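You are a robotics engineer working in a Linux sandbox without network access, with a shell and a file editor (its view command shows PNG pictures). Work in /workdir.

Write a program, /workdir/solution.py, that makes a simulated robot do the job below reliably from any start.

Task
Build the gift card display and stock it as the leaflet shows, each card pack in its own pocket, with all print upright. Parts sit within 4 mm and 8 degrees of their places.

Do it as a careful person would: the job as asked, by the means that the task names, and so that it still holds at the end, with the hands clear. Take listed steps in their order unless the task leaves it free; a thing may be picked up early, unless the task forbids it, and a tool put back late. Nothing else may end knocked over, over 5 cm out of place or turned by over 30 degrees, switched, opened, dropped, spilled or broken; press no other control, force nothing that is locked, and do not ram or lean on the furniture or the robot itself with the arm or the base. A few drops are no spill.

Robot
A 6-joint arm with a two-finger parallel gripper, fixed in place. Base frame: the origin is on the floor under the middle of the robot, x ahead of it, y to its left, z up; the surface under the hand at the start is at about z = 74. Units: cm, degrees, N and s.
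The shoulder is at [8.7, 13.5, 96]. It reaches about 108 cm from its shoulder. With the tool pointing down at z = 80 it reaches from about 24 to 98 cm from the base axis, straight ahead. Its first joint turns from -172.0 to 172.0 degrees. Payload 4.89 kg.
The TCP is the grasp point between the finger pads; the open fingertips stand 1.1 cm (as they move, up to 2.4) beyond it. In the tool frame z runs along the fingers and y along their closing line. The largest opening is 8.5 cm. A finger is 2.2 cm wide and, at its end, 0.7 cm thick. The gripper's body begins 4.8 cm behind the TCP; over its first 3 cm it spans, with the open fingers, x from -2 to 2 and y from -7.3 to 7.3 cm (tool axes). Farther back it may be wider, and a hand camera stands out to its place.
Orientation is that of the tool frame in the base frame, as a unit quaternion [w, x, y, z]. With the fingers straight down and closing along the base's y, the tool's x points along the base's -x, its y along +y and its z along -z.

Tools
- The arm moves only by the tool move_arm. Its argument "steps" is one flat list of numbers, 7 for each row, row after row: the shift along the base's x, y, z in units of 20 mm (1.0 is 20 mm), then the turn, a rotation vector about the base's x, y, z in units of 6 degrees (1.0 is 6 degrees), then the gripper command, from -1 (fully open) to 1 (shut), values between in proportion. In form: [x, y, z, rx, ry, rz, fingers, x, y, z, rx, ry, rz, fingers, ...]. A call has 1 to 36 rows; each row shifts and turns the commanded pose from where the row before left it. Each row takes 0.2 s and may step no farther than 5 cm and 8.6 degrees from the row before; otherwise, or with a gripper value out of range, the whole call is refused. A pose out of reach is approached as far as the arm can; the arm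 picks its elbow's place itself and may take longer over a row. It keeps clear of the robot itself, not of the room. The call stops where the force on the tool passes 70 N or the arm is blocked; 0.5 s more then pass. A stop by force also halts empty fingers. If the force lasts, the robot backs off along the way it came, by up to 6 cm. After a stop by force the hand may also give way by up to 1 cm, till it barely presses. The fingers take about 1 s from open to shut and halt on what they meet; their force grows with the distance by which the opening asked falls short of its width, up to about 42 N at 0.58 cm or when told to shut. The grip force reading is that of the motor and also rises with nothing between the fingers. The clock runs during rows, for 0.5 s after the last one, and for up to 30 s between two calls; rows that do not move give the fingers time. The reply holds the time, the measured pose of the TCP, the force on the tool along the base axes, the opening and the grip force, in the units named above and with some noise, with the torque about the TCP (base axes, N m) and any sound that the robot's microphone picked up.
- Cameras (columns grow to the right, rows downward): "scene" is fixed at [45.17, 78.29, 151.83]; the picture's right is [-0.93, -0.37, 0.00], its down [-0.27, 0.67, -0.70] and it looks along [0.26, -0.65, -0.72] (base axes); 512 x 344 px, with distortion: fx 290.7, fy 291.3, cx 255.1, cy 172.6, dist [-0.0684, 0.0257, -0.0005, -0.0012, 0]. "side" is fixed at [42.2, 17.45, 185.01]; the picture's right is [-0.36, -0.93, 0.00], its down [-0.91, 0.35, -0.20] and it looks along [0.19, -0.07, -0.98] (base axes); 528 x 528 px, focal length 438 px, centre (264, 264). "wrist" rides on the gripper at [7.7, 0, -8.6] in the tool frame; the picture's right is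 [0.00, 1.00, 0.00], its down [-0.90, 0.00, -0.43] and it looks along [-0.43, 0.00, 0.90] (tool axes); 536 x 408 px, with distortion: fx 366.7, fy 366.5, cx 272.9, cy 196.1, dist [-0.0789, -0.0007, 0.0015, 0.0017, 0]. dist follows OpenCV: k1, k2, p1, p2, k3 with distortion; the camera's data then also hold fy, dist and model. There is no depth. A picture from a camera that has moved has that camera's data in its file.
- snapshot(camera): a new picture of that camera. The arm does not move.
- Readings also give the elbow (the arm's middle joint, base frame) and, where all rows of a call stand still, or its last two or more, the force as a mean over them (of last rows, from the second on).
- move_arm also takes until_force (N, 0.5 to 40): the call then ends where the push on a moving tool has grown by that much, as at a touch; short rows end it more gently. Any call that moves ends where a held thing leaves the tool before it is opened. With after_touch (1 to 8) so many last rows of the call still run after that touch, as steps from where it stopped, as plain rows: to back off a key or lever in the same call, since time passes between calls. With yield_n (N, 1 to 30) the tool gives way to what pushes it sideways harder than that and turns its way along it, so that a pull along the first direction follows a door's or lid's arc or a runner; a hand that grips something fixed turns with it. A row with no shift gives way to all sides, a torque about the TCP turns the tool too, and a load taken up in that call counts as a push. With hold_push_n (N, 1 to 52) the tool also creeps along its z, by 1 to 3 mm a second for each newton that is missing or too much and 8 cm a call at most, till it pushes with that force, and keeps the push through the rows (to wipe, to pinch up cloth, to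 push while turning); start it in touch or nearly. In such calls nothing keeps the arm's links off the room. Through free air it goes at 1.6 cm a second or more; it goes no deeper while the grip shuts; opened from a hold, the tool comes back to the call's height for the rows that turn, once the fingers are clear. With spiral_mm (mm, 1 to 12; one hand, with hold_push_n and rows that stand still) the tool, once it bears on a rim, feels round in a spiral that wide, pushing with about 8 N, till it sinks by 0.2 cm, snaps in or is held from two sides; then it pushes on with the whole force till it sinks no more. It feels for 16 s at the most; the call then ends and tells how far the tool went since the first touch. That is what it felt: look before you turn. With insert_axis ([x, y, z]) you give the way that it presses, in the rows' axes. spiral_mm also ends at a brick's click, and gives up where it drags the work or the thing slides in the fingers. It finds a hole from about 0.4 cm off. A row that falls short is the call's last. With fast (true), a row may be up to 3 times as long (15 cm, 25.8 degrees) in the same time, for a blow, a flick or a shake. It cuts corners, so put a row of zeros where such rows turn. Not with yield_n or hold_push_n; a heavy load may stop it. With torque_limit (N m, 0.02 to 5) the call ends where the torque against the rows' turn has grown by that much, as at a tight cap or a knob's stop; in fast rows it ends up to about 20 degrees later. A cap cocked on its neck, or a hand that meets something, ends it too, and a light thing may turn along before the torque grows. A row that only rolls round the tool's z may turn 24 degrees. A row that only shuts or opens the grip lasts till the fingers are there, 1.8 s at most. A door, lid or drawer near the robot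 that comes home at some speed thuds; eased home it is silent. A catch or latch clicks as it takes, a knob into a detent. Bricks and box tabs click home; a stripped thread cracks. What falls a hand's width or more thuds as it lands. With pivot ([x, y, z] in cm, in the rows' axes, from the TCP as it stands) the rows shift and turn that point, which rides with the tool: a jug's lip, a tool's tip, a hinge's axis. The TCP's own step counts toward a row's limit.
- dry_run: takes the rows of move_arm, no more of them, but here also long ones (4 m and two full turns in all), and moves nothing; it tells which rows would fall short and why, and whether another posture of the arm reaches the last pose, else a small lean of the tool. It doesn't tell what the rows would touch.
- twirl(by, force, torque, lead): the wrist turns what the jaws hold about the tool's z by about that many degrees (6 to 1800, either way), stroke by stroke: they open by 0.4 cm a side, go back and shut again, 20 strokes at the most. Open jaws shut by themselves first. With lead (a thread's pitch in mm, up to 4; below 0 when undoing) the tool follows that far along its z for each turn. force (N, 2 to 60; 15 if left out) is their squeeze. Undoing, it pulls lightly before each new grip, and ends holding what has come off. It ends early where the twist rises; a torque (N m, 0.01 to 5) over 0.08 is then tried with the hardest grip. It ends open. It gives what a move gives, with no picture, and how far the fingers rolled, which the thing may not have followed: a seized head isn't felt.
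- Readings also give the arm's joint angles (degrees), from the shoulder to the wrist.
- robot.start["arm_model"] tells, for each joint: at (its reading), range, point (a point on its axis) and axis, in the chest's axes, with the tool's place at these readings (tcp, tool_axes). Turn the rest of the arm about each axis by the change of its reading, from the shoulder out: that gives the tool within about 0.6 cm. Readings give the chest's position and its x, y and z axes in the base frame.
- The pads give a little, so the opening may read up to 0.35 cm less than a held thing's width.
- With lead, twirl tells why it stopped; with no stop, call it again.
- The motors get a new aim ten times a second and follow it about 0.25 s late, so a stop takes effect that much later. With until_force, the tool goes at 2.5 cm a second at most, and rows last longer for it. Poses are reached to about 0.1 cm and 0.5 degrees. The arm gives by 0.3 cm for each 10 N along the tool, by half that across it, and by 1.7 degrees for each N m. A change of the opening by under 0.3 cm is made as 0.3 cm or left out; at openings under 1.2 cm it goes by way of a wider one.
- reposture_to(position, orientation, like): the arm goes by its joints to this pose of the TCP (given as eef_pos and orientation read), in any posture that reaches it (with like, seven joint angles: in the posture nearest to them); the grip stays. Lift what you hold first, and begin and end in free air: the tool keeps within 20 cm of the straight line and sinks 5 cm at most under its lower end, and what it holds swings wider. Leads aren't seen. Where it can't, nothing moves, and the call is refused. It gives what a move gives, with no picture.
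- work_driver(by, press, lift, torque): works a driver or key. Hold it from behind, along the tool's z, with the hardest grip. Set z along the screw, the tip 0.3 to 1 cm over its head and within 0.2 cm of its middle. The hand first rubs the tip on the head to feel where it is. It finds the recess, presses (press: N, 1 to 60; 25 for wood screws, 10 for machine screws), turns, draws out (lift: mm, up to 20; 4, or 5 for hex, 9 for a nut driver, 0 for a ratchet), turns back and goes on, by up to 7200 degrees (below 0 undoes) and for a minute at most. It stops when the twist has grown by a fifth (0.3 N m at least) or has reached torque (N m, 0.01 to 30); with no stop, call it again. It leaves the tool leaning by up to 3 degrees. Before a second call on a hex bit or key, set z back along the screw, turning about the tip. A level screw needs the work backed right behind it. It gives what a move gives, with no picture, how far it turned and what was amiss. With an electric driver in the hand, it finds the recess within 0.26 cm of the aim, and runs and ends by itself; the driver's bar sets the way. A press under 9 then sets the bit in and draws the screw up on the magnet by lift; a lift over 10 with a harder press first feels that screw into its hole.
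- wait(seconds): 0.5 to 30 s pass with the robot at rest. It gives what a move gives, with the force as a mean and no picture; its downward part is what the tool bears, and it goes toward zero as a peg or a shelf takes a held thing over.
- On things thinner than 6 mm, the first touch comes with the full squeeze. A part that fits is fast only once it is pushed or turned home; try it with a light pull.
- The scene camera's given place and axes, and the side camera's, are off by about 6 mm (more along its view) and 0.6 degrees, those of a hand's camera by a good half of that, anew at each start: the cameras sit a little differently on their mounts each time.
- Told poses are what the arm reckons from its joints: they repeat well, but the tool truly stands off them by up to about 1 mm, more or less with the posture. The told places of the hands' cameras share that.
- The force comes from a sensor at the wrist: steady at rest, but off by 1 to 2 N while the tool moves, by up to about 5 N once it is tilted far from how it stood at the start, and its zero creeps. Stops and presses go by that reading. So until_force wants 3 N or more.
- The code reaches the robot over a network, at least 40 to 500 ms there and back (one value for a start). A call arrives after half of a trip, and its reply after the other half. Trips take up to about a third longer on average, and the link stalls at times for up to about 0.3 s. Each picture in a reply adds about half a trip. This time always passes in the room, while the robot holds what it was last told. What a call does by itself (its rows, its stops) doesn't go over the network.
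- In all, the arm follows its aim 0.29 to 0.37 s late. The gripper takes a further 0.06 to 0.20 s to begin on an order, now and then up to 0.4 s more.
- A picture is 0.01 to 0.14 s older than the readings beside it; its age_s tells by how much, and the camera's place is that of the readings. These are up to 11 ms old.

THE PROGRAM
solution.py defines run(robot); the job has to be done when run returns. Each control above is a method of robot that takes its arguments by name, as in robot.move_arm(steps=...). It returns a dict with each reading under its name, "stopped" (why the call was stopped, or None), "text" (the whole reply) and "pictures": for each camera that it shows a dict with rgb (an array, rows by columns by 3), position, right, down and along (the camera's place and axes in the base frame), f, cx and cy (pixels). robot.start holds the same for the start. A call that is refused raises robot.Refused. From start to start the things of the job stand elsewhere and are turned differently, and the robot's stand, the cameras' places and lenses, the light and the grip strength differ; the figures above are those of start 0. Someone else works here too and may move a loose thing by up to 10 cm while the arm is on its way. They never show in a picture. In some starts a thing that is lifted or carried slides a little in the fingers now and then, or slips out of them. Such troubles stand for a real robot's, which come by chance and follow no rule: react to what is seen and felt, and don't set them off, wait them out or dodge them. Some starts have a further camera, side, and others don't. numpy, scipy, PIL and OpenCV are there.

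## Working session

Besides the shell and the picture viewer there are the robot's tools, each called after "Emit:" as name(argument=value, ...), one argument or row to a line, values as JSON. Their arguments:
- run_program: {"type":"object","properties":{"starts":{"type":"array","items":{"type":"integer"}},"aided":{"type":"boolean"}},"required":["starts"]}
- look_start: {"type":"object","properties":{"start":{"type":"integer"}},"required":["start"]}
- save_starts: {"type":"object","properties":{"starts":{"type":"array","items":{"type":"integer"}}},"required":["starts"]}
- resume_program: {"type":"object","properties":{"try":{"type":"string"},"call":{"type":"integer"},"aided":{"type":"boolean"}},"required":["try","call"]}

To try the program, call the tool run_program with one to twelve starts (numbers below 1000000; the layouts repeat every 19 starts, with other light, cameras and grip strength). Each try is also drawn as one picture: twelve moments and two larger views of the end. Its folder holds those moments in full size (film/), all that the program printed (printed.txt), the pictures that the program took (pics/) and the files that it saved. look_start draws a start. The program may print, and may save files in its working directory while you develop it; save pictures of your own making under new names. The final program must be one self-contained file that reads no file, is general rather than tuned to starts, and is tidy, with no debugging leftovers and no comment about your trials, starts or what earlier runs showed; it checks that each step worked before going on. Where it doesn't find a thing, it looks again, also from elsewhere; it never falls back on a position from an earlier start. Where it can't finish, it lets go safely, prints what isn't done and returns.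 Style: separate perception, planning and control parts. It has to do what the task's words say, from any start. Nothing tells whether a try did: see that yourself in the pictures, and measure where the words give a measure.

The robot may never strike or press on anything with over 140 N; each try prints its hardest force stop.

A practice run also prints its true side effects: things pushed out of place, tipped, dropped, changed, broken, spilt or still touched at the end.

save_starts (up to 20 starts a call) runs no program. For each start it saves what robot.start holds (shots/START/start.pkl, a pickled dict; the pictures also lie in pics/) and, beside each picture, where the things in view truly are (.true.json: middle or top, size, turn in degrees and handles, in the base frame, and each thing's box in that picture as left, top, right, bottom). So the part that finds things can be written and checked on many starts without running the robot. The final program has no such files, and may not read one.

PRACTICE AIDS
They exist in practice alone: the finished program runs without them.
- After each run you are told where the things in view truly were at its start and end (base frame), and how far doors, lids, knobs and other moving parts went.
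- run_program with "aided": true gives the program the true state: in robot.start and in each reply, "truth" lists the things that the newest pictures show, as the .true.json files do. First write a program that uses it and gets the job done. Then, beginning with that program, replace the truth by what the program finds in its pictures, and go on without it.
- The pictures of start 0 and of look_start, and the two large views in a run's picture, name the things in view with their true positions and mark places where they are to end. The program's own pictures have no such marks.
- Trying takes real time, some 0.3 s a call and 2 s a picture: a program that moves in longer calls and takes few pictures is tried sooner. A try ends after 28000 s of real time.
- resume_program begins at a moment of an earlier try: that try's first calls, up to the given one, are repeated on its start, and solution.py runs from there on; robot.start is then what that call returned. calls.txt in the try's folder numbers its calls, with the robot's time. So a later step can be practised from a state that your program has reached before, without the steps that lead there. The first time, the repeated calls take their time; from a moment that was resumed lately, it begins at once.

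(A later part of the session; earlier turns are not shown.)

```bash
cd /workdir/dev && ls && wc -l src/*.py && cat src/10_geometry.py src/20_shapes.py src/30_hand.py
```

```text
base.py
build.py
c0.npy
ed.py
f_log.py
f_prec.py
f_survey.py
layouts.py
lib.py
m1.py
m2.py
meas.py
mont.py
show.py
sol.py
src
t1.py
t10.py
t11.py
t12.py
t13.py
t14.py
t2.py
t3.py
t4.py
t5.py
t6.py
t7.py
t8.py
t9.py
tr.py
v1.py
v2.py
v3.py
v4.py
   83 src/10_geometry.py
  146 src/20_shapes.py
   38 src/30_hand.py
  299 src/40_edges.py
  139 src/50_finder.py
  144 src/55_scene.py
  166 src/60_kinematics.py
  175 src/70_planner.py
  100 src/80_control.py
  190 src/90_job.py
 1480 total
"""Builds the gift card display and stocks it as its leaflet shows.

Lengths are in cm and angles in degrees. A pose is a 4 x 4 matrix; a part's own frame has its
origin in the middle of its foot, x along its length, y through its thickness and z up.
"""
import itertools
from dataclasses import dataclass, field, replace
from functools import lru_cache

import cv2
import numpy as np
from scipy.optimize import linear_sum_assignment
from scipy.spatial.transform import Rotation

# ======================================================================================
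# Geometry
# ======================================================================================

UP = np.array([0.0, 0.0, 1.0])


def frame(at=(0, 0, 0), turn=(0, 0, 0)):
    """The pose with this origin and this rotation vector."""
    pose = np.eye(4)
    pose[:3, :3] = cv2.Rodrigues(np.radians(np.asarray(turn, float)))[0]
    pose[:3, 3] = at
    return pose


HALF_TURN = frame(turn=180 * UP)


def inverse(pose):
    out = np.eye(4)
    out[:3, :3] = pose[:3, :3].T
    out[:3, 3] = -pose[:3, :3].T @ pose[:3, 3]
    return out


def carried(pose, points):
    return np.asarray(points, float) @ pose[:3, :3].T + pose[:3, 3]


def shifted(pose, shift):
    out = pose.copy()
    out[:3, 3] += shift
    return out


def turn_of(pose):
    return Rotation.from_matrix(pose[:3, :3]).as_rotvec(degrees=True)


def offset(start, end):
    """Shift and turn from one pose to another, as six numbers in the axes of the first."""
    step = inverse(start) @ end
    return np.concatenate([step[:3, 3], turn_of(step)])


def nudged(pose, step):
    return pose @ frame(step[:3], step[3:])


def unit(vector):
    return vector / (np.linalg.norm(vector, axis=-1, keepdims=True) + 1e-12)


def angle_between(first, second):
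    return float(np.degrees(np.arccos(np.clip(unit(first) @ unit(second), -1, 1))))


def wrapped(angle):
    return (angle + 180) % 360 - 180


def heading_of(direction):
    return float(np.degrees(np.arctan2(direction[1], direction[0])))


def grid(*axes):
    return np.array(list(itertools.product(*axes)), float)


# ======================================================================================
# The kit: shapes of the parts and their seats in the display
# ======================================================================================

def box(x, y, z):
    return [(x[0], y[0], z[0]), (x[1], y[1], z[1])]


def loop(corners):
    return list(zip(corners, corners[1:] + corners[:1]))


def level_rim(x, y, z):
    return loop([(x[0], y[0], z), (x[1], y[0], z), (x[1], y[1], z), (x[0], y[1], z)])


def slab_edges(outline, thickness):
    """The edges of an outline in x and z that is drawn out along y."""
    front, back = ([(x, side * thickness / 2, z) for x, z in outline] for side in (-1, 1))
    return loop(front) + loop(back) + list(zip(front, back))


def oblong(length, height):
    return [(-length / 2, 0), (length / 2, 0), (length / 2, height), (-length / 2, height)]


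def mirrored(half):
    return half + [(-x, z) for x, z in reversed(half)]


class Shape:
    """A rigid part: boxes that fill it, and points along the edges that a camera can see."""

    def __init__(self, boxes, edges, spacing=0.45):
        self.boxes = np.array(boxes, float)
        self.low, self.high = self.boxes[:, 0].min(0), self.boxes[:, 1].max(0)
        self.middle = (self.low + self.high) / 2
        self.size = self.high - self.low
        points, directions, numbers = [], [], []
        for number, (start, end) in enumerate(np.array(edges, float)):
            length = np.linalg.norm(end - start)
            if length > 0.35:
                count = max(3, round(length / spacing))
                points += [start + (end - start) * (i + 1) / (count + 1) for i in range(count)]
                directions += [(end - start) / length] * count
                numbers += [number] * count
        self.points, self.directions = np.array(points), np.array(directions)
        self.edge_numbers = np.array(numbers)
        self.skin = np.vstack([self.points[::2], np.array(edges, float)[:, 0]])

    def gaps(self, points):
        """The distance of each point from the part, below zero inside it."""
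        beyond = np.maximum(self.boxes[:, 0] - points[:, None], points[:, None] - self.boxes[:, 1])
        return (np.linalg.norm(np.maximum(beyond, 0), axis=2) + np.minimum(beyond.max(2), 0)).min(1)


TABLE_HEIGHT = 74.0
BASE_TOP = 2.6
SLOT_FLOOR = 0.7
SIDE_X, SIDE_Y, STRIP_Y = 10.1, 0.76, -8.4
NOTCHES = [(-5.55, 3.3), (-0.75, 6.5), (4.05, 9.7)]
FORK_X, FORK_FLOOR = 6.75, 12.7
SHELF_LIP, POCKET_X, POCKET_FLOOR = 0.8, 4.82, 1.2
HEADER_TAB = 1.2
RACK_FLOOR = 0.5
LEAFLET_REST = frame((0, 0, 0.45), (-30, 0, 0))
PLAN_MIDDLE, PLAN_SCALE = (10.08, 4.43), 0.354


def base_shape():
    slots = [((x - 0.42, x + 0.42), (SIDE_Y - 7.79, SIDE_Y + 7.79)) for x in (-SIDE_X, SIDE_X)]
    slots.append(((-8.55, 8.55), (STRIP_Y - 0.22, STRIP_Y + 0.22)))
    edges = slab_edges(oblong(25.0, BASE_TOP), 19.4)
    for x, y in slots:
        edges += level_rim(x, y, BASE_TOP - 0.15)
    low, top = (0, BASE_TOP), BASE_TOP - 0.15
    boxes = [box((-12.5, 12.5), (-9.7, 9.7), (0, top)),
             box((-12.5, -10.67), (-9.7, 9.7), low), box((10.67, 12.5), (-9.7, 9.7), low),
             box((-9.53, 9.53), (-8.03, 9.7), low), box((-12.5, 12.5), (8.7, 9.7), low),
             box((-12.5, 12.5), (-9.7, -8.77), low)]
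    return Shape(boxes, edges, spacing=0.8)


def side_shape():
    columns = [(-7.75, NOTCHES[0][1] + 1.4)]
    for (x, floor), riser in zip(NOTCHES, (NOTCHES[1][1] + 1.4, NOTCHES[2][1] + 1.4, 14.9)):
        columns += [(x - 1.37, floor), (x + 1.37, riser)]
    columns += [(FORK_X - 0.26, FORK_FLOOR), (FORK_X + 0.26, 14.9), (7.75, 0)]
    outline, boxes = [(-7.75, 0)], []
    for number, ((left, top), (right, _)) in enumerate(zip(columns, columns[1:])):
        boxes.append(box((left, right), (-0.4, 0.4), (0, top)))
        if number % 2:
            outline += [(left, top), (right, top)]
        else:
            outline += [(left, top - 0.2), (left + 0.2, top), (right - 0.2, top), (right, top - 0.2)]
    return Shape(boxes, slab_edges(outline + [(7.75, 0)], 0.8))


def shelf_shape():
    edges = slab_edges(mirrored([(10.6, SHELF_LIP), (10.6, 0.3), (10.9, 0), (11.2, 0), (11.2, 3.2)]), 2.6)
    boxes = [box((-11.2, 11.2), (-1.3, 1.3), (SHELF_LIP, 3.05)),
             box((-0.3, 0.3), (-1.3, 1.3), (SHELF_LIP, 3.2))]
    for side in (-1, 1):
        edges += level_rim((side * POCKET_X - 4.38, side * POCKET_X + 4.38), (-0.88, 0.88), 3.05)
        boxes += [box(sorted((side * 10.6, side * 11.2)), (-1.3, 1.3), (0, 3.2)),
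                  box(sorted((side * 9.35, side * 11.2)), (-1.3, 1.3), (SHELF_LIP, 3.2)),
                  box((-11.2, 11.2), sorted((side * 1.03, side * 1.3)), (SHELF_LIP, 3.2))]
    return Shape(boxes, edges)


def plain_shape(length, thickness, height, spacing=0.45):
    boxes = [box((-length / 2, length / 2), (-thickness / 2, thickness / 2), (0, height))]
    return Shape(boxes, slab_edges(oblong(length, height), thickness), spacing)


def pack_shape():
    """Its edges are rounded, so they show a little inside its box."""
    outline = [(x, z + 0.02) for x, z in oblong(8.55, 5.36)]
    return Shape([box((-4.3, 4.3), (-0.8, 0.8), (0, 5.4))], slab_edges(outline, 1.57))


def header_shape():
    outline = mirrored([(9.4, 0), (9.6, 0.2), (9.6, HEADER_TAB), (11.7, HEADER_TAB), (11.7, 10.6)])
    boxes = [box((-11.7, 11.7), (-0.2, 0.2), (HEADER_TAB, 10.6)), box((-9.6, 9.6), (-0.2, 0.2), (0, 10.6))]
    return Shape(boxes, slab_edges(outline, 0.4), spacing=0.6)


def leaflet_shape():
    plan = [(PLAN_MIDDLE[0] + x * PLAN_SCALE, -0.15, PLAN_MIDDLE[1] + y * PLAN_SCALE)
            for x, y in ((-12.5, -9.7), (12.5, -9.7), (12.5, 9.7), (-12.5, 9.7))]
    sheet = [(x, -0.15, z) for x, z in oblong(42.0, 29.7)]
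    return Shape([box((-21, 21), (-0.15, 0.15), (0, 29.7))], loop(sheet) + loop(plan), spacing=1.0)


BASE, SIDE, SHELF, HEADER = base_shape(), side_shape(), shelf_shape(), header_shape()
PACK, STRIP = pack_shape(), plain_shape(17.0, 0.4, 4.6)
SIDE_RACK, SIGN_RACK = plain_shape(12.0, 9.0, 2.0), plain_shape(14.0, 8.5, 2.0)
LEAFLET = leaflet_shape()


def flips(shape):
    """The half turns that lay a shape's box onto itself, beginning with none."""
    turns = [(0, 0, 0), (0, 0, 180), (0, 180, 0), (180, 0, 0)]
    return [frame(shape.middle, turn) @ frame(-shape.middle) for turn in turns]


# ======================================================================================
# The hand's shape
# ======================================================================================

FULL_OPENING = 8.5
CAMERA_MOUNT = frame((7.7, 0, -8.67)) @ frame(turn=(0, -25.5, 0)) @ frame(turn=(0, 0, 90))
POINTING_DOWN = frame(turn=(0, 180, 0))


def link_angle(opening):
    return np.arcsin((opening / 2 - 0.49) / 5.715)


def fingertip(opening):
    """How far the fingertips stand beyond the TCP."""
    return 1.1 + 5.5 * (np.cos(link_angle(opening)) - np.cos(link_angle(FULL_OPENING)))


@lru_cache(maxsize=None)
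def hand_spheres(opening):
    """Spheres (x, y, z, radius) in the tool frame that fill the gripper and its camera."""
    face, tip = opening / 2, fingertip(opening)
    swing = link_angle(FULL_OPENING) - link_angle(opening) - 0.13
    heel, knuckle = (face + 0.8, tip - 4.45), (face + 2.55, tip - 4.95)
    crank = (3.06 + 3.18 * np.cos(swing), -8.35 + 3.18 * np.sin(swing))
    bars = [((face + 0.35, tip - 0.35), (face + 0.35, tip - 3.5), 6, (-0.75, 0, 0.75), 0.35),
            ((face + 0.9, tip - 1.25), (face + 0.9, tip - 4.4), 7, (-0.4, 0.4), 0.47),
            (heel, knuckle, 4, (-1.2, -0.4, 0.4, 1.2), 0.62),
            (knuckle, crank, 6, (-0.8, 0, 0.8), 0.65),
            (heel, (1.27, -7.7), 6, (-1.3, 0, 1.3), 0.65),
            ((3.06, -8.35), crank, 3, (-0.6, 0.6), 0.8)]
    spheres = [(x, side * y, z, radius) for start, end, count, columns, radius in bars
               for y, z in np.linspace(start, end, count) for x in columns for side in (-1, 1)]
    spheres += [(0, y, -9.3, 3.1) for y in (-1.2, 1.2)] + [(0, 0, z, 4.3) for z in (-12, -15, -18, -21)]
    spheres += [(8.4, 0, -10.1, 2.3), (6.0, 0, -12.0, 1.3)]
    return np.array(spheres)
```

```bash
cd /workdir/dev && cat src/40_edges.py src/50_finder.py
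```

```text
# ======================================================================================
# Perception: pictures, and fitting shapes to their edges
# ======================================================================================

@dataclass(eq=False)
class Thing:
    name: str
    shape: Shape
    colour: str
    pose: np.ndarray = None

    @property
    def middle(self):
        return carried(self.pose, self.shape.middle)

    @property
    def level(self):
        """An upright frame in the thing's middle, turned as its length lies."""
        return frame(self.middle, heading_of(self.pose[:3, 0]) * UP)


class WristCamera:
    """The camera's told place on the tool, and how it truly sits as against that."""

    def __init__(self):
        self.mount, self.sightings = CAMERA_MOUNT, 0
        self.error, self.calibrated = np.eye(4), False

    def note_mount(self, mount):
        self.sightings += 1
        self.mount = nudged(self.mount, offset(self.mount, mount) / self.sightings)


class Picture:
    def __init__(self, data, camera, opening):
        self.camera, self.opening = camera, round(float(opening), 1)
        self.rgb = np.asarray(data['rgb'], np.uint8)
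        self.height, self.width = self.rgb.shape[:2]
        axes = np.array([data['right'], data['down'], data['along']], float).T
        self.told = frame(data['position'], Rotation.from_matrix(axes).as_rotvec(degrees=True))
        self.focal = np.array([data['f'], data.get('fy', data['f'])])
        self.centre = np.array([data['cx'], data['cy']])
        self.distortion = data.get('dist', np.zeros(5))
        smooth = cv2.GaussianBlur(self.rgb.astype(np.float32), (0, 0), 0.6)
        self.slopes = [cv2.Scharr(smooth, cv2.CV_32F, *order).astype(np.int16) for order in ((1, 0), (0, 1))]
        self.grain = float(np.median(np.linalg.norm(self.slopes[0], axis=2))) + 10
        self.cache = {}

    @property
    def pose(self):
        return self.told @ self.camera.error

    @property
    def tool(self):
        return self.told @ inverse(self.camera.mount)

    def project(self, points):
        """Pixels of points in the base frame; those out of the lens's field land far outside."""
        local = carried(inverse(self.pose), points)
        x, y = (local[..., i] / np.maximum(local[..., 2], 1e-3) for i in (0, 1))
        square = np.minimum(x * x + y * y, 1.6)
        k1, k2, p1, p2, k3 = self.distortion
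        gain = 1 + square * (k1 + square * (k2 + square * k3))
        near = square < 1.6
        column = x * gain + near * (2 * p1 * x * y + p2 * (square + 2 * x * x))
        row = y * gain + near * (p1 * (square + 2 * y * y) + 2 * p2 * x * y)
        return np.clip(np.stack([column, row], -1) * self.focal + self.centre, -9999, 9999)

    def rays(self, pixels):
        """The points that lie 1 cm deep along the pixels' lines of sight."""
        lens = np.array([[self.focal[0], 0, self.centre[0]], [0, self.focal[1], self.centre[1]], [0, 0, 1]])
        flat = cv2.undistortPoints(pixels[:, None].astype(float), lens, np.array(self.distortion, float))[:, 0]
        return carried(self.pose, np.column_stack([flat, np.ones(len(flat))]))

    def free(self):
        """1 where the hand doesn't cover the picture."""
        key = ('free', self.camera.calibrated)
        if key not in self.cache:
            mask = np.ones((self.height, self.width), np.uint8)
            spheres = hand_spheres(self.opening)
            centres = carried(self.tool, spheres[:, :3])
            depths = carried(inverse(self.pose), centres)[:, 2]
            slack = 0.17 if self.camera.calibrated else 0.5
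            for pixel, depth, sphere in zip(self.project(centres), depths, spheres):
                if sphere[3] < 1 and depth > 4:
                    radius = self.focal[0] * (1.15 * sphere[3] + slack) / depth
                    cv2.circle(mask, tuple(int(v) for v in pixel), int(radius), 0, -1)
            self.cache[key] = mask
        return self.cache[key]

    def shows(self, pixels, border=4):
        inside = (pixels > border).all(-1) & (pixels < (self.width - border, self.height - border)).all(-1)
        return inside & (sampled(self.free(), pixels) > 0)


def sampled(image, pixels):
    """The image's values at an array of pixels, 0 outside."""
    pixels = np.asarray(pixels, np.float32)
    rows = pixels.reshape(len(pixels), int(np.prod(pixels.shape[1:-1])), 2)
    if not len(rows):
        return np.zeros(pixels.shape[:-1] + image.shape[2:], np.float32)
    values = cv2.remap(image, rows, None, cv2.INTER_LINEAR)
    return values.reshape(pixels.shape[:-1] + image.shape[2:]).astype(np.float32)


def entries(eye, points, thing):
    """At what share of the way from the eye to each point the thing is met; inf if it is missed."""
    back = inverse(thing.pose)
    origin = carried(back, eye)
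    rays = carried(back, points) - origin
    rays[np.abs(rays) < 1e-9] = 1e-9

    def met(low, high, ways):
        first, second = (low + 0.03 - origin) / ways, (high - 0.03 - origin) / ways
        entry, leave = np.minimum(first, second).max(1), np.maximum(first, second).min(1)
        return np.where((entry < leave) & (leave > 0), entry, np.inf)

    shares = met(thing.shape.low, thing.shape.high, rays)
    near = np.isfinite(shares)
    if near.any() and len(thing.shape.boxes) > 1:
        shares[near] = np.min([met(low, high, rays[near]) for low, high in thing.shape.boxes], axis=0)
    return shares


def hidden(eye, points, things):
    """Which of the points one of the things hides from the eye."""
    covered = np.zeros(len(points), bool)
    for thing in things:
        covered |= entries(eye, points, thing) < 1
    return covered


class EdgeSight:
    """The edge points of a thing that one picture should show, and the contrast across each."""

    STEP = 0.5

    def __init__(self, picture, thing, others, reach, anchor):
        shape, pose = thing.shape, thing.pose
        points = carried(pose, shape.points)
        pixels = picture.project(points)
        tangents = picture.project(points + 0.02 * shape.directions @ pose[:3, :3].T) - pixels
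        local = carried(inverse(picture.pose), points)
        scale = picture.focal[0] / np.maximum(local[:, 2], 1e-3)
        keep = picture.shows(pixels) & (np.linalg.norm(tangents, axis=1) > 0.02 * 0.15 * scale)
        keep[keep] = ~hidden(picture.pose[:3, 3], points[keep], [thing, *others])
        points, local, pixels, tangents = points[keep], local[keep], pixels[keep], unit(tangents[keep])
        normals = tangents @ np.array([[0, 1], [-1, 0]])
        pull = np.stack([((picture.project(points + 0.01 * axis) - pixels) * normals).sum(1) / 0.01
                         for axis in np.eye(3)], 1)
        in_anchor, in_camera = pull @ anchor[:3, :3], pull @ picture.pose[:3, :3]
        self.by_pose = np.hstack([in_anchor, np.radians(np.cross(carried(inverse(anchor), points), in_anchor))])
        self.by_camera = -np.hstack([in_camera, np.radians(np.cross(local, in_camera))])
        self.pixels, self.normals, self.numbers = pixels, normals, shape.edge_numbers[keep]
        self.outer = self._outer(picture, thing, local[:, 2], pull, points)
        self.weights = self._weights(tangents)
        self.across = np.arange(-reach, reach + self.STEP / 2, self.STEP)
        self.contrast = self._contrast(picture, tangents)

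    @staticmethod
    def _outer(picture, thing, depths, pull, points):
        """Which points lie on the outline, with the background on one side."""
        eye = picture.pose[:3, 3]
        aside = pull / (pull * pull).sum(1, keepdims=True)
        met = [hidden(eye, eye + 3 * (points + 1.5 * side * aside - eye), [thing]) for side in (-1, 1)]
        return met[0] != met[1]

    def _weights(self, tangents):
        """Points of one edge count as a few; inner edges that crowd another count little."""
        gaps = self.pixels[None] - self.pixels[:, None]
        beside = np.abs((gaps * self.normals[:, None]).sum(2)) < 3
        along = np.abs((gaps * tangents[:, None]).sum(2)) < 14
        rival = (np.abs(tangents @ tangents.T) > 0.95) & (self.numbers[None] != self.numbers[:, None])
        crowded = (beside & along & rival).any(1) & ~self.outer
        counts = np.bincount(self.numbers, minlength=1)[self.numbers]
        return np.where(crowded, 0.03, 1.0) * np.minimum(1, 2.5 / np.sqrt(counts))

    def _contrast(self, picture, tangents):
        spots = self.pixels[:, None] + self.across[None, :, None] * self.normals[:, None]
        slope_x, slope_y = (sum(sampled(slope, spots + tap * tangents[:, None]) for tap in (-2, -1, 0, 1, 2)) / 5
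                            for slope in picture.slopes)
        normal, tangent = (((slope_x * way[:, None, :1] + slope_y * way[:, None, 1:]) ** 2).sum(2)
                           for way in (self.normals, tangents))
        return np.sqrt(np.maximum(normal - tangent, 0)) * picture.shows(spots) / picture.grain

    def nearest_edges(self, reach):
        """For each point, the pixels to the picture's best edge nearby, and that edge's contrast."""
        before, at, after = self.contrast[:, :-2], self.contrast[:, 1:-1], self.contrast[:, 2:]
        places = self.across[1:-1]
        merit = np.where((at > before) & (at >= after), np.sqrt(at), 0) * np.exp(-(places / reach) ** 2)
        rows, best = np.arange(len(at)), merit.argmax(1)
        before, at, after = before[rows, best], at[rows, best], after[rows, best]
        fraction = 0.5 * (before - after) / np.minimum(before - 2 * at + after, -1e-6)
        return places[best] + self.STEP * np.clip(fraction, -1, 1), np.where(merit[rows, best] > 0, at, 0)


@dataclass
class Fit:
    """How things must move to match the pictures, and the share of their edges that then agrees.

    The weakest share is that of the edges which pin the things down along one level axis.
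    """
    motion: np.ndarray
    support: float = 0.0
    weakest: float = 0.0
    expected: float = 0.0


def search_edges(sights, spread):
    """The step within the spread that lays the most points on edges."""
    contrast = np.vstack([sight.contrast for sight in sights]).astype(np.float32)
    weights = np.concatenate([sight.weights for sight in sights])
    used = np.flatnonzero(weights > 0.1)
    used = used[::max(1, len(used) // 300)]
    if len(used) < 6:
        return np.zeros(6)
    strength = contrast[used] / (contrast[used] + 4)
    moves = (np.vstack([sight.by_pose for sight in sights])[used] / EdgeSight.STEP).astype(np.float32)
    weights, width = weights[used] / weights[used].sum(), strength.shape[1]
    random = np.random.default_rng(0)
    trials = random.uniform(-1, 1, (3000, 6)) * random.uniform(0.3, 1, (3000, 1)) * spread
    trials[0] = 0
    for blur, kept, scatter in ((2.0, 30, 0.12), (1.2, 12, 0.05), (0.7, 5, 0.02), (0.4, 1, 0)):
        soft = cv2.GaussianBlur(cv2.dilate(strength, np.ones((1, 2 * round(blur) + 1))), (0, 1), 2 * blur)
        columns = np.clip(np.rint(trials.astype(np.float32) @ moves.T).astype(int) + width // 2, 0, width - 1)
        scores = soft[np.arange(len(used)), columns] @ weights - 0.015 * ((trials / spread) ** 2).sum(1)
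        best = trials[np.argsort(-scores)[:kept]]
        around = np.repeat(best, 1200 // kept, 0)
        trials = np.vstack([best, around + scatter * spread * random.normal(size=around.shape)])
    return best[0]


def edge_equations(sights, reach):
    """Pixel misses of all edge points, how far each is to be trusted and how well it agrees, and their weights."""
    misses, contrast = (np.concatenate(parts) for parts in zip(*(s.nearest_edges(reach) for s in sights)))
    weights = np.concatenate([sight.weights for sight in sights])
    trust = weights * contrast ** 2 / (contrast ** 2 + 16) / (1 + (2.5 * misses / reach) ** 2) ** 2 / 0.5 ** 2
    agreement = np.exp(-(misses / 1.2) ** 4) * contrast ** 4 / (contrast ** 4 + 2.5 ** 4)
    return misses, trust, agreement, weights


def fit_edges(pictures, things, anchor, spread, others=()):
    """Fits things that move as one; their poses are good to the spread, a shift and a turn in the anchor's axes."""
    spread, total = np.asarray(spread, float), np.zeros(6)

    def sights(reach):
        moved = nudged(anchor, total)
        trials = [replace(thing, pose=moved @ inverse(anchor) @ thing.pose) for thing in things]
        return [EdgeSight(picture, trial, [*others, *(other for other in trials if other is not trial)], reach, moved)
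                for picture in pictures for trial in trials]

    glimpses = sights(1)
    counts = np.reshape([len(sight.pixels) for sight in glimpses], (len(pictures), -1)).sum(1)
    pictures = [picture for picture, count in zip(pictures, counts) if count > 5]
    if not pictures:
        return Fit(np.eye(4))
    moves = np.vstack([sight.by_pose for sight in glimpses]) * spread
    reach = int(np.clip(np.percentile(np.linalg.norm(moves, axis=1), 90), 3, 70)) + 3
    for share in (1, 0.3) if reach > 16 else (1,):
        total += search_edges(sights(int(share * reach)), share * spread)
    for reach in (3.0, 2.0, 1.5, 1.5):
        current = sights(4)
        misses, trust, agreement, weights = edge_equations(current, reach)
        slopes = np.vstack([sight.by_pose for sight in current])
        knowledge = slopes.T @ (slopes * trust[:, None]) + np.diag(4 / spread ** 2)
        total += np.linalg.solve(knowledge, slopes.T @ (trust * misses) - 4 * total / spread ** 2)
    pinning = weights[:, None] * unit(slopes[:, :3])[:, :2] ** 2
    support, weakest = weights @ agreement / (weights.sum() + 2), (agreement @ pinning + 0.7) / (pinning.sum(0) + 1)
    return Fit(nudged(anchor, total) @ inverse(anchor), support, weakest.min(), weights.sum())


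def calibrate(camera, pictures, base):
    """Finds how the camera sits and where the base stands from views all round it."""
    choices = []
    for pose in (base.pose, base.pose @ HALF_TURN):
        fits = [fit_edges([picture], [replace(base, pose=pose)], pose, (1.5, 1.5, 1.2, 1, 1, 4)) for picture in pictures]
        views = [(picture, fit.motion @ pose) for picture, fit in zip(pictures, fits) if fit.support > 0.45]
        choices.append((sum(fit.support * fit.expected for fit in fits), pose, views))
    _, base.pose, views = max(choices, key=lambda choice: choice[0])
    if len(views) < 4:
        return False
    spread, total = np.array([0.5] * 6 + [1.0, 1.0, 0.3, 0.03, 0.03, 3.0]), np.zeros(12)
    for reach in (None, 3.0, 2.0, 1.5, 1.5):
        if reach is None:
            sights = [EdgeSight(picture, replace(base, pose=pose), [], 1, pose) for picture, pose in views]
            misses = np.concatenate([sight.by_pose @ offset(base.pose, pose) for sight, (_, pose) in zip(sights, views)])
            trust = np.concatenate([sight.weights for sight in sights])
        else:
            sights = [EdgeSight(picture, base, [], 4, base.pose) for picture, _ in views]
            misses, trust, agreement, weights = edge_equations(sights, reach)
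        slopes = np.vstack([np.hstack([sight.by_camera, sight.by_pose]) for sight in sights])
        knowledge = slopes.T @ (slopes * trust[:, None]) + np.diag(1 / spread ** 2)
        step = np.linalg.solve(knowledge, slopes.T @ (trust * misses) - total / spread ** 2)
        total += step
        camera.error, base.pose = nudged(camera.error, step[:6]), nudged(base.pose, step[6:])
    camera.calibrated = np.average(agreement, weights=weights) > 0.5
    return camera.calibrated


# ======================================================================================
# Perception: finding things by their colour
# ======================================================================================

HUES = {'red': (2, 9), 'coral': (13, 8), 'orange': (21, 9), 'yellow': (38, 11), 'green': (133, 30),
        'blue': (224, 20), 'purple': (271, 22), 'pink': (334, 16)}
TABLE_AREA = ((16.0, 122.0), (-76.0, 70.0))


def balanced(picture):
    """Hue, saturation and value of the picture, with the grey table as the unit of colour."""
    if 'grey' not in picture.cache:
        pixels = picture.project(grid(np.arange(30, 100, 1.0), np.arange(-60, 55, 1.0), [TABLE_HEIGHT]))
        colours = sampled(picture.rgb, pixels[picture.shows(pixels)])
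        greys = colours[colours.min(1) > 0.72 * colours.max(1)]
        if len(greys) < 50:
            greys = picture.rgb[picture.free() > 0]
        dull = greys[greys.sum(1) <= np.percentile(greys.sum(1), 85)]
        picture.cache['grey'] = np.maximum(np.median(dull, axis=0), 1).astype(np.float32)
    return cv2.cvtColor(picture.rgb / picture.cache['grey'], cv2.COLOR_RGB2HSV)


def likeness(picture, colour):
    """How much each pixel looks like the colour, from 0 to 1."""
    if colour not in picture.cache:
        hue, saturation, value = np.moveaxis(balanced(picture), 2, 0)
        if colour == 'white':
            image = np.clip((value - 1.15) / 0.4, 0, 1) * np.clip((0.3 - saturation) / 0.1, 0, 1)
            size = 2 * int(1.3 * picture.focal[0] / max(picture.pose[2, 3] - TABLE_HEIGHT, 12)) + 1
            image = cv2.morphologyEx(image, cv2.MORPH_CLOSE, cv2.getStructuringElement(cv2.MORPH_ELLIPSE, (size, size)))
        else:
            middle, width = HUES[colour]
            image = np.exp(-(wrapped(hue - middle) / width) ** 4) * np.clip((saturation - 0.15) / 0.15, 0, 1)
            image = cv2.morphologyEx(image * (value > 0.2), cv2.MORPH_CLOSE, np.ones((5, 5)))
        picture.cache[colour] = (255 * image).astype(np.uint8)
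    return picture.cache[colour] * np.float32(1 / 255)


def blind_depths(picture, colour, known):
    """For each pixel, the depth behind which the known things leave nothing to learn of the colour."""
    small = (picture.height // 4, picture.width // 4)
    points = picture.rays(grid(np.arange(small[0]), np.arange(small[1]))[:, ::-1] * 4 + 1.5)
    depths = np.full(len(points), 1e3, np.float32)
    for thing in known:
        met = entries(picture.pose[:3, 3], points, thing)
        alike = thing.colour == colour or thing.shape is LEAFLET
        depths = np.minimum(depths, np.where(alike & np.isfinite(met), 0, met + 1).astype(np.float32))
    depths = cv2.erode(depths.reshape(small), np.ones((3, 3)))
    return cv2.resize(depths, (picture.width, picture.height), interpolation=cv2.INTER_NEAREST) * picture.free()


@dataclass
class Pattern:
    """A pose of rest over the table's origin, and the probes that tell it.

    A probe is a colour, a height, spots in x and y, and a weight: below 0 where the colour must be absent.
    """
    rest: np.ndarray
    probes: list
    symmetric: bool


@lru_cache(maxsize=None)
def resting_pattern(shape, colour, tilt=(0, 0, 0), raised=0.0):
    rest = frame(turn=tilt)
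    corners = carried(rest, shape.skin)
    low, high = corners.min(0), corners.max(0)
    rest[:3, 3] = -(low[0] + high[0]) / 2, -(low[1] + high[1]) / 2, raised - low[2]
    tall, reach = high[2] - low[2], (high - low)[:2] / 2 + 1.6
    spots = grid(*(np.arange(-extent // 0.25, extent // 0.25 + 1) * 0.25 for extent in reach))
    heights = raised + np.linspace(tall - 0.2, 0.3 + 3 * raised, 1 if shape is SHELF or tall < 3 else 4)
    random, probes = np.random.default_rng(0), []
    for height in np.roll(heights, len(heights) // 2):
        gaps = shape.gaps(carried(inverse(rest), np.column_stack([spots, np.full(len(spots), height)])))
        for chosen, weight in ((gaps < 0.16, 1.0), ((gaps > 0.7) & (gaps < 1.5), -0.6)):
            probes.append((colour, height, random.permutation(spots[chosen])[:90], weight / len(heights)))
    return Pattern(rest, probes, shape is not SIDE)


def leaflet_pattern():
    """The leaflet's blue drawings, the white paper between them and the bare table at its foot."""
    rows = [('white', 5.0, [(-19, -15), (-4, 4), (16, 19)], 0.3), ('blue', 5.0, [(-19, -15), (-4, 4), (16, 19)], -0.2),
            ('blue', 7.3, [(6, 14)], 0.2), ('blue', 1.6, [(6, 14)], 0.2), ('blue', 21.4, [(-18, -12.5)], 0.15),
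            ('white', 11.0, [(11, 19)], 0.15), ('white', 5.0, [(-24, -22), (22, 24)], -0.2)]
    probes = [('white', 0.0, grid(np.arange(-20, 20.0), [-2.5, -1.5]), -0.2)]
    for colour, rise, stretches, weight in reversed(rows):
        points = carried(LEAFLET_REST, grid(np.concatenate([np.arange(*part, 0.5) for part in stretches]), [0], [rise]))
        probes.insert(0, (colour, points[0, 2], points[:, :2], weight))
    return Pattern(LEAFLET_REST, probes, False)


class Scan:
    """How likely a colour is at each spot over the table, by what all the pictures show there."""

    CELL, MARGIN = 0.5, 70

    def __init__(self, pictures, known, area=TABLE_AREA):
        self.pictures, self.known = pictures, known
        self.xs, self.ys = (np.arange(low, high, self.CELL) for low, high in area)
        self.blind, self.layers = {}, {}

    def layer(self, colour, height):
        if colour not in self.blind:
            self.blind[colour] = [blind_depths(picture, colour, self.known) for picture in self.pictures]
        if (colour, height) not in self.layers:
            points = np.stack(np.broadcast_arrays(self.xs[:, None], self.ys, TABLE_HEIGHT + height), -1)
            total, count = np.full(points.shape[:2], 0.05), 0.25
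            for picture, blind in zip(self.pictures, self.blind[colour]):
                pixels = picture.project(points)
                seen = sampled(blind, pixels) > np.maximum((points - picture.pose[:3, 3]) @ picture.pose[:3, 2], 1)
                total, count = total + seen * sampled(likeness(picture, colour), pixels), count + seen
            self.layers[colour, height] = np.pad((total / count).astype(np.float32), self.MARGIN)
        return self.layers[colour, height]

    def guesses(self, pattern, count=3):
        """The best (score, pose) pairs for the pattern, placed anywhere and turned in any way."""
        margin, first = self.MARGIN, self.layer(*pattern.probes[0][:2])
        likely = cv2.dilate(first, np.ones((11, 11) if pattern.rest is LEAFLET_REST else (5, 5))) > 0.4
        cells = np.flatnonzero(np.pad(likely[margin:-margin, margin:-margin], margin))
        cells = cells[::1 + len(cells) // 6000]
        yaws, stride = np.arange(-180, 180, 5), first.shape[1]
        scores = np.zeros((len(yaws), len(cells)), np.float32)
        for colour, height, spots, weight in pattern.probes:
            layer = self.layer(colour, height).ravel()
            for row, yaw in enumerate(yaws):
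                steps = np.rint(spots @ frame(turn=yaw * UP)[:2, :2].T / self.CELL).astype(int) @ (stride, 1)
                scores[row] += weight * layer[cells[:, None] + steps].mean(1)
        places = np.column_stack([self.xs[cells // stride - margin], self.ys[cells % stride - margin]])
        found = []
        while len(found) < count and scores.size and scores.max() > 0.12:
            row, cell = np.unravel_index(scores.argmax(), scores.shape)
            pose = frame((*places[cell], TABLE_HEIGHT), yaws[row] * UP) @ pattern.rest
            found.append((float(scores[row, cell]), pose))
            turned = np.abs(wrapped(yaws - yaws[row]))
            alike = (np.minimum(turned, 180 - turned) if pattern.symmetric else turned) < 12
            scores[np.ix_(alike, np.linalg.norm(places - places[cell], axis=1) < 2.0)] = 0
        return found
```

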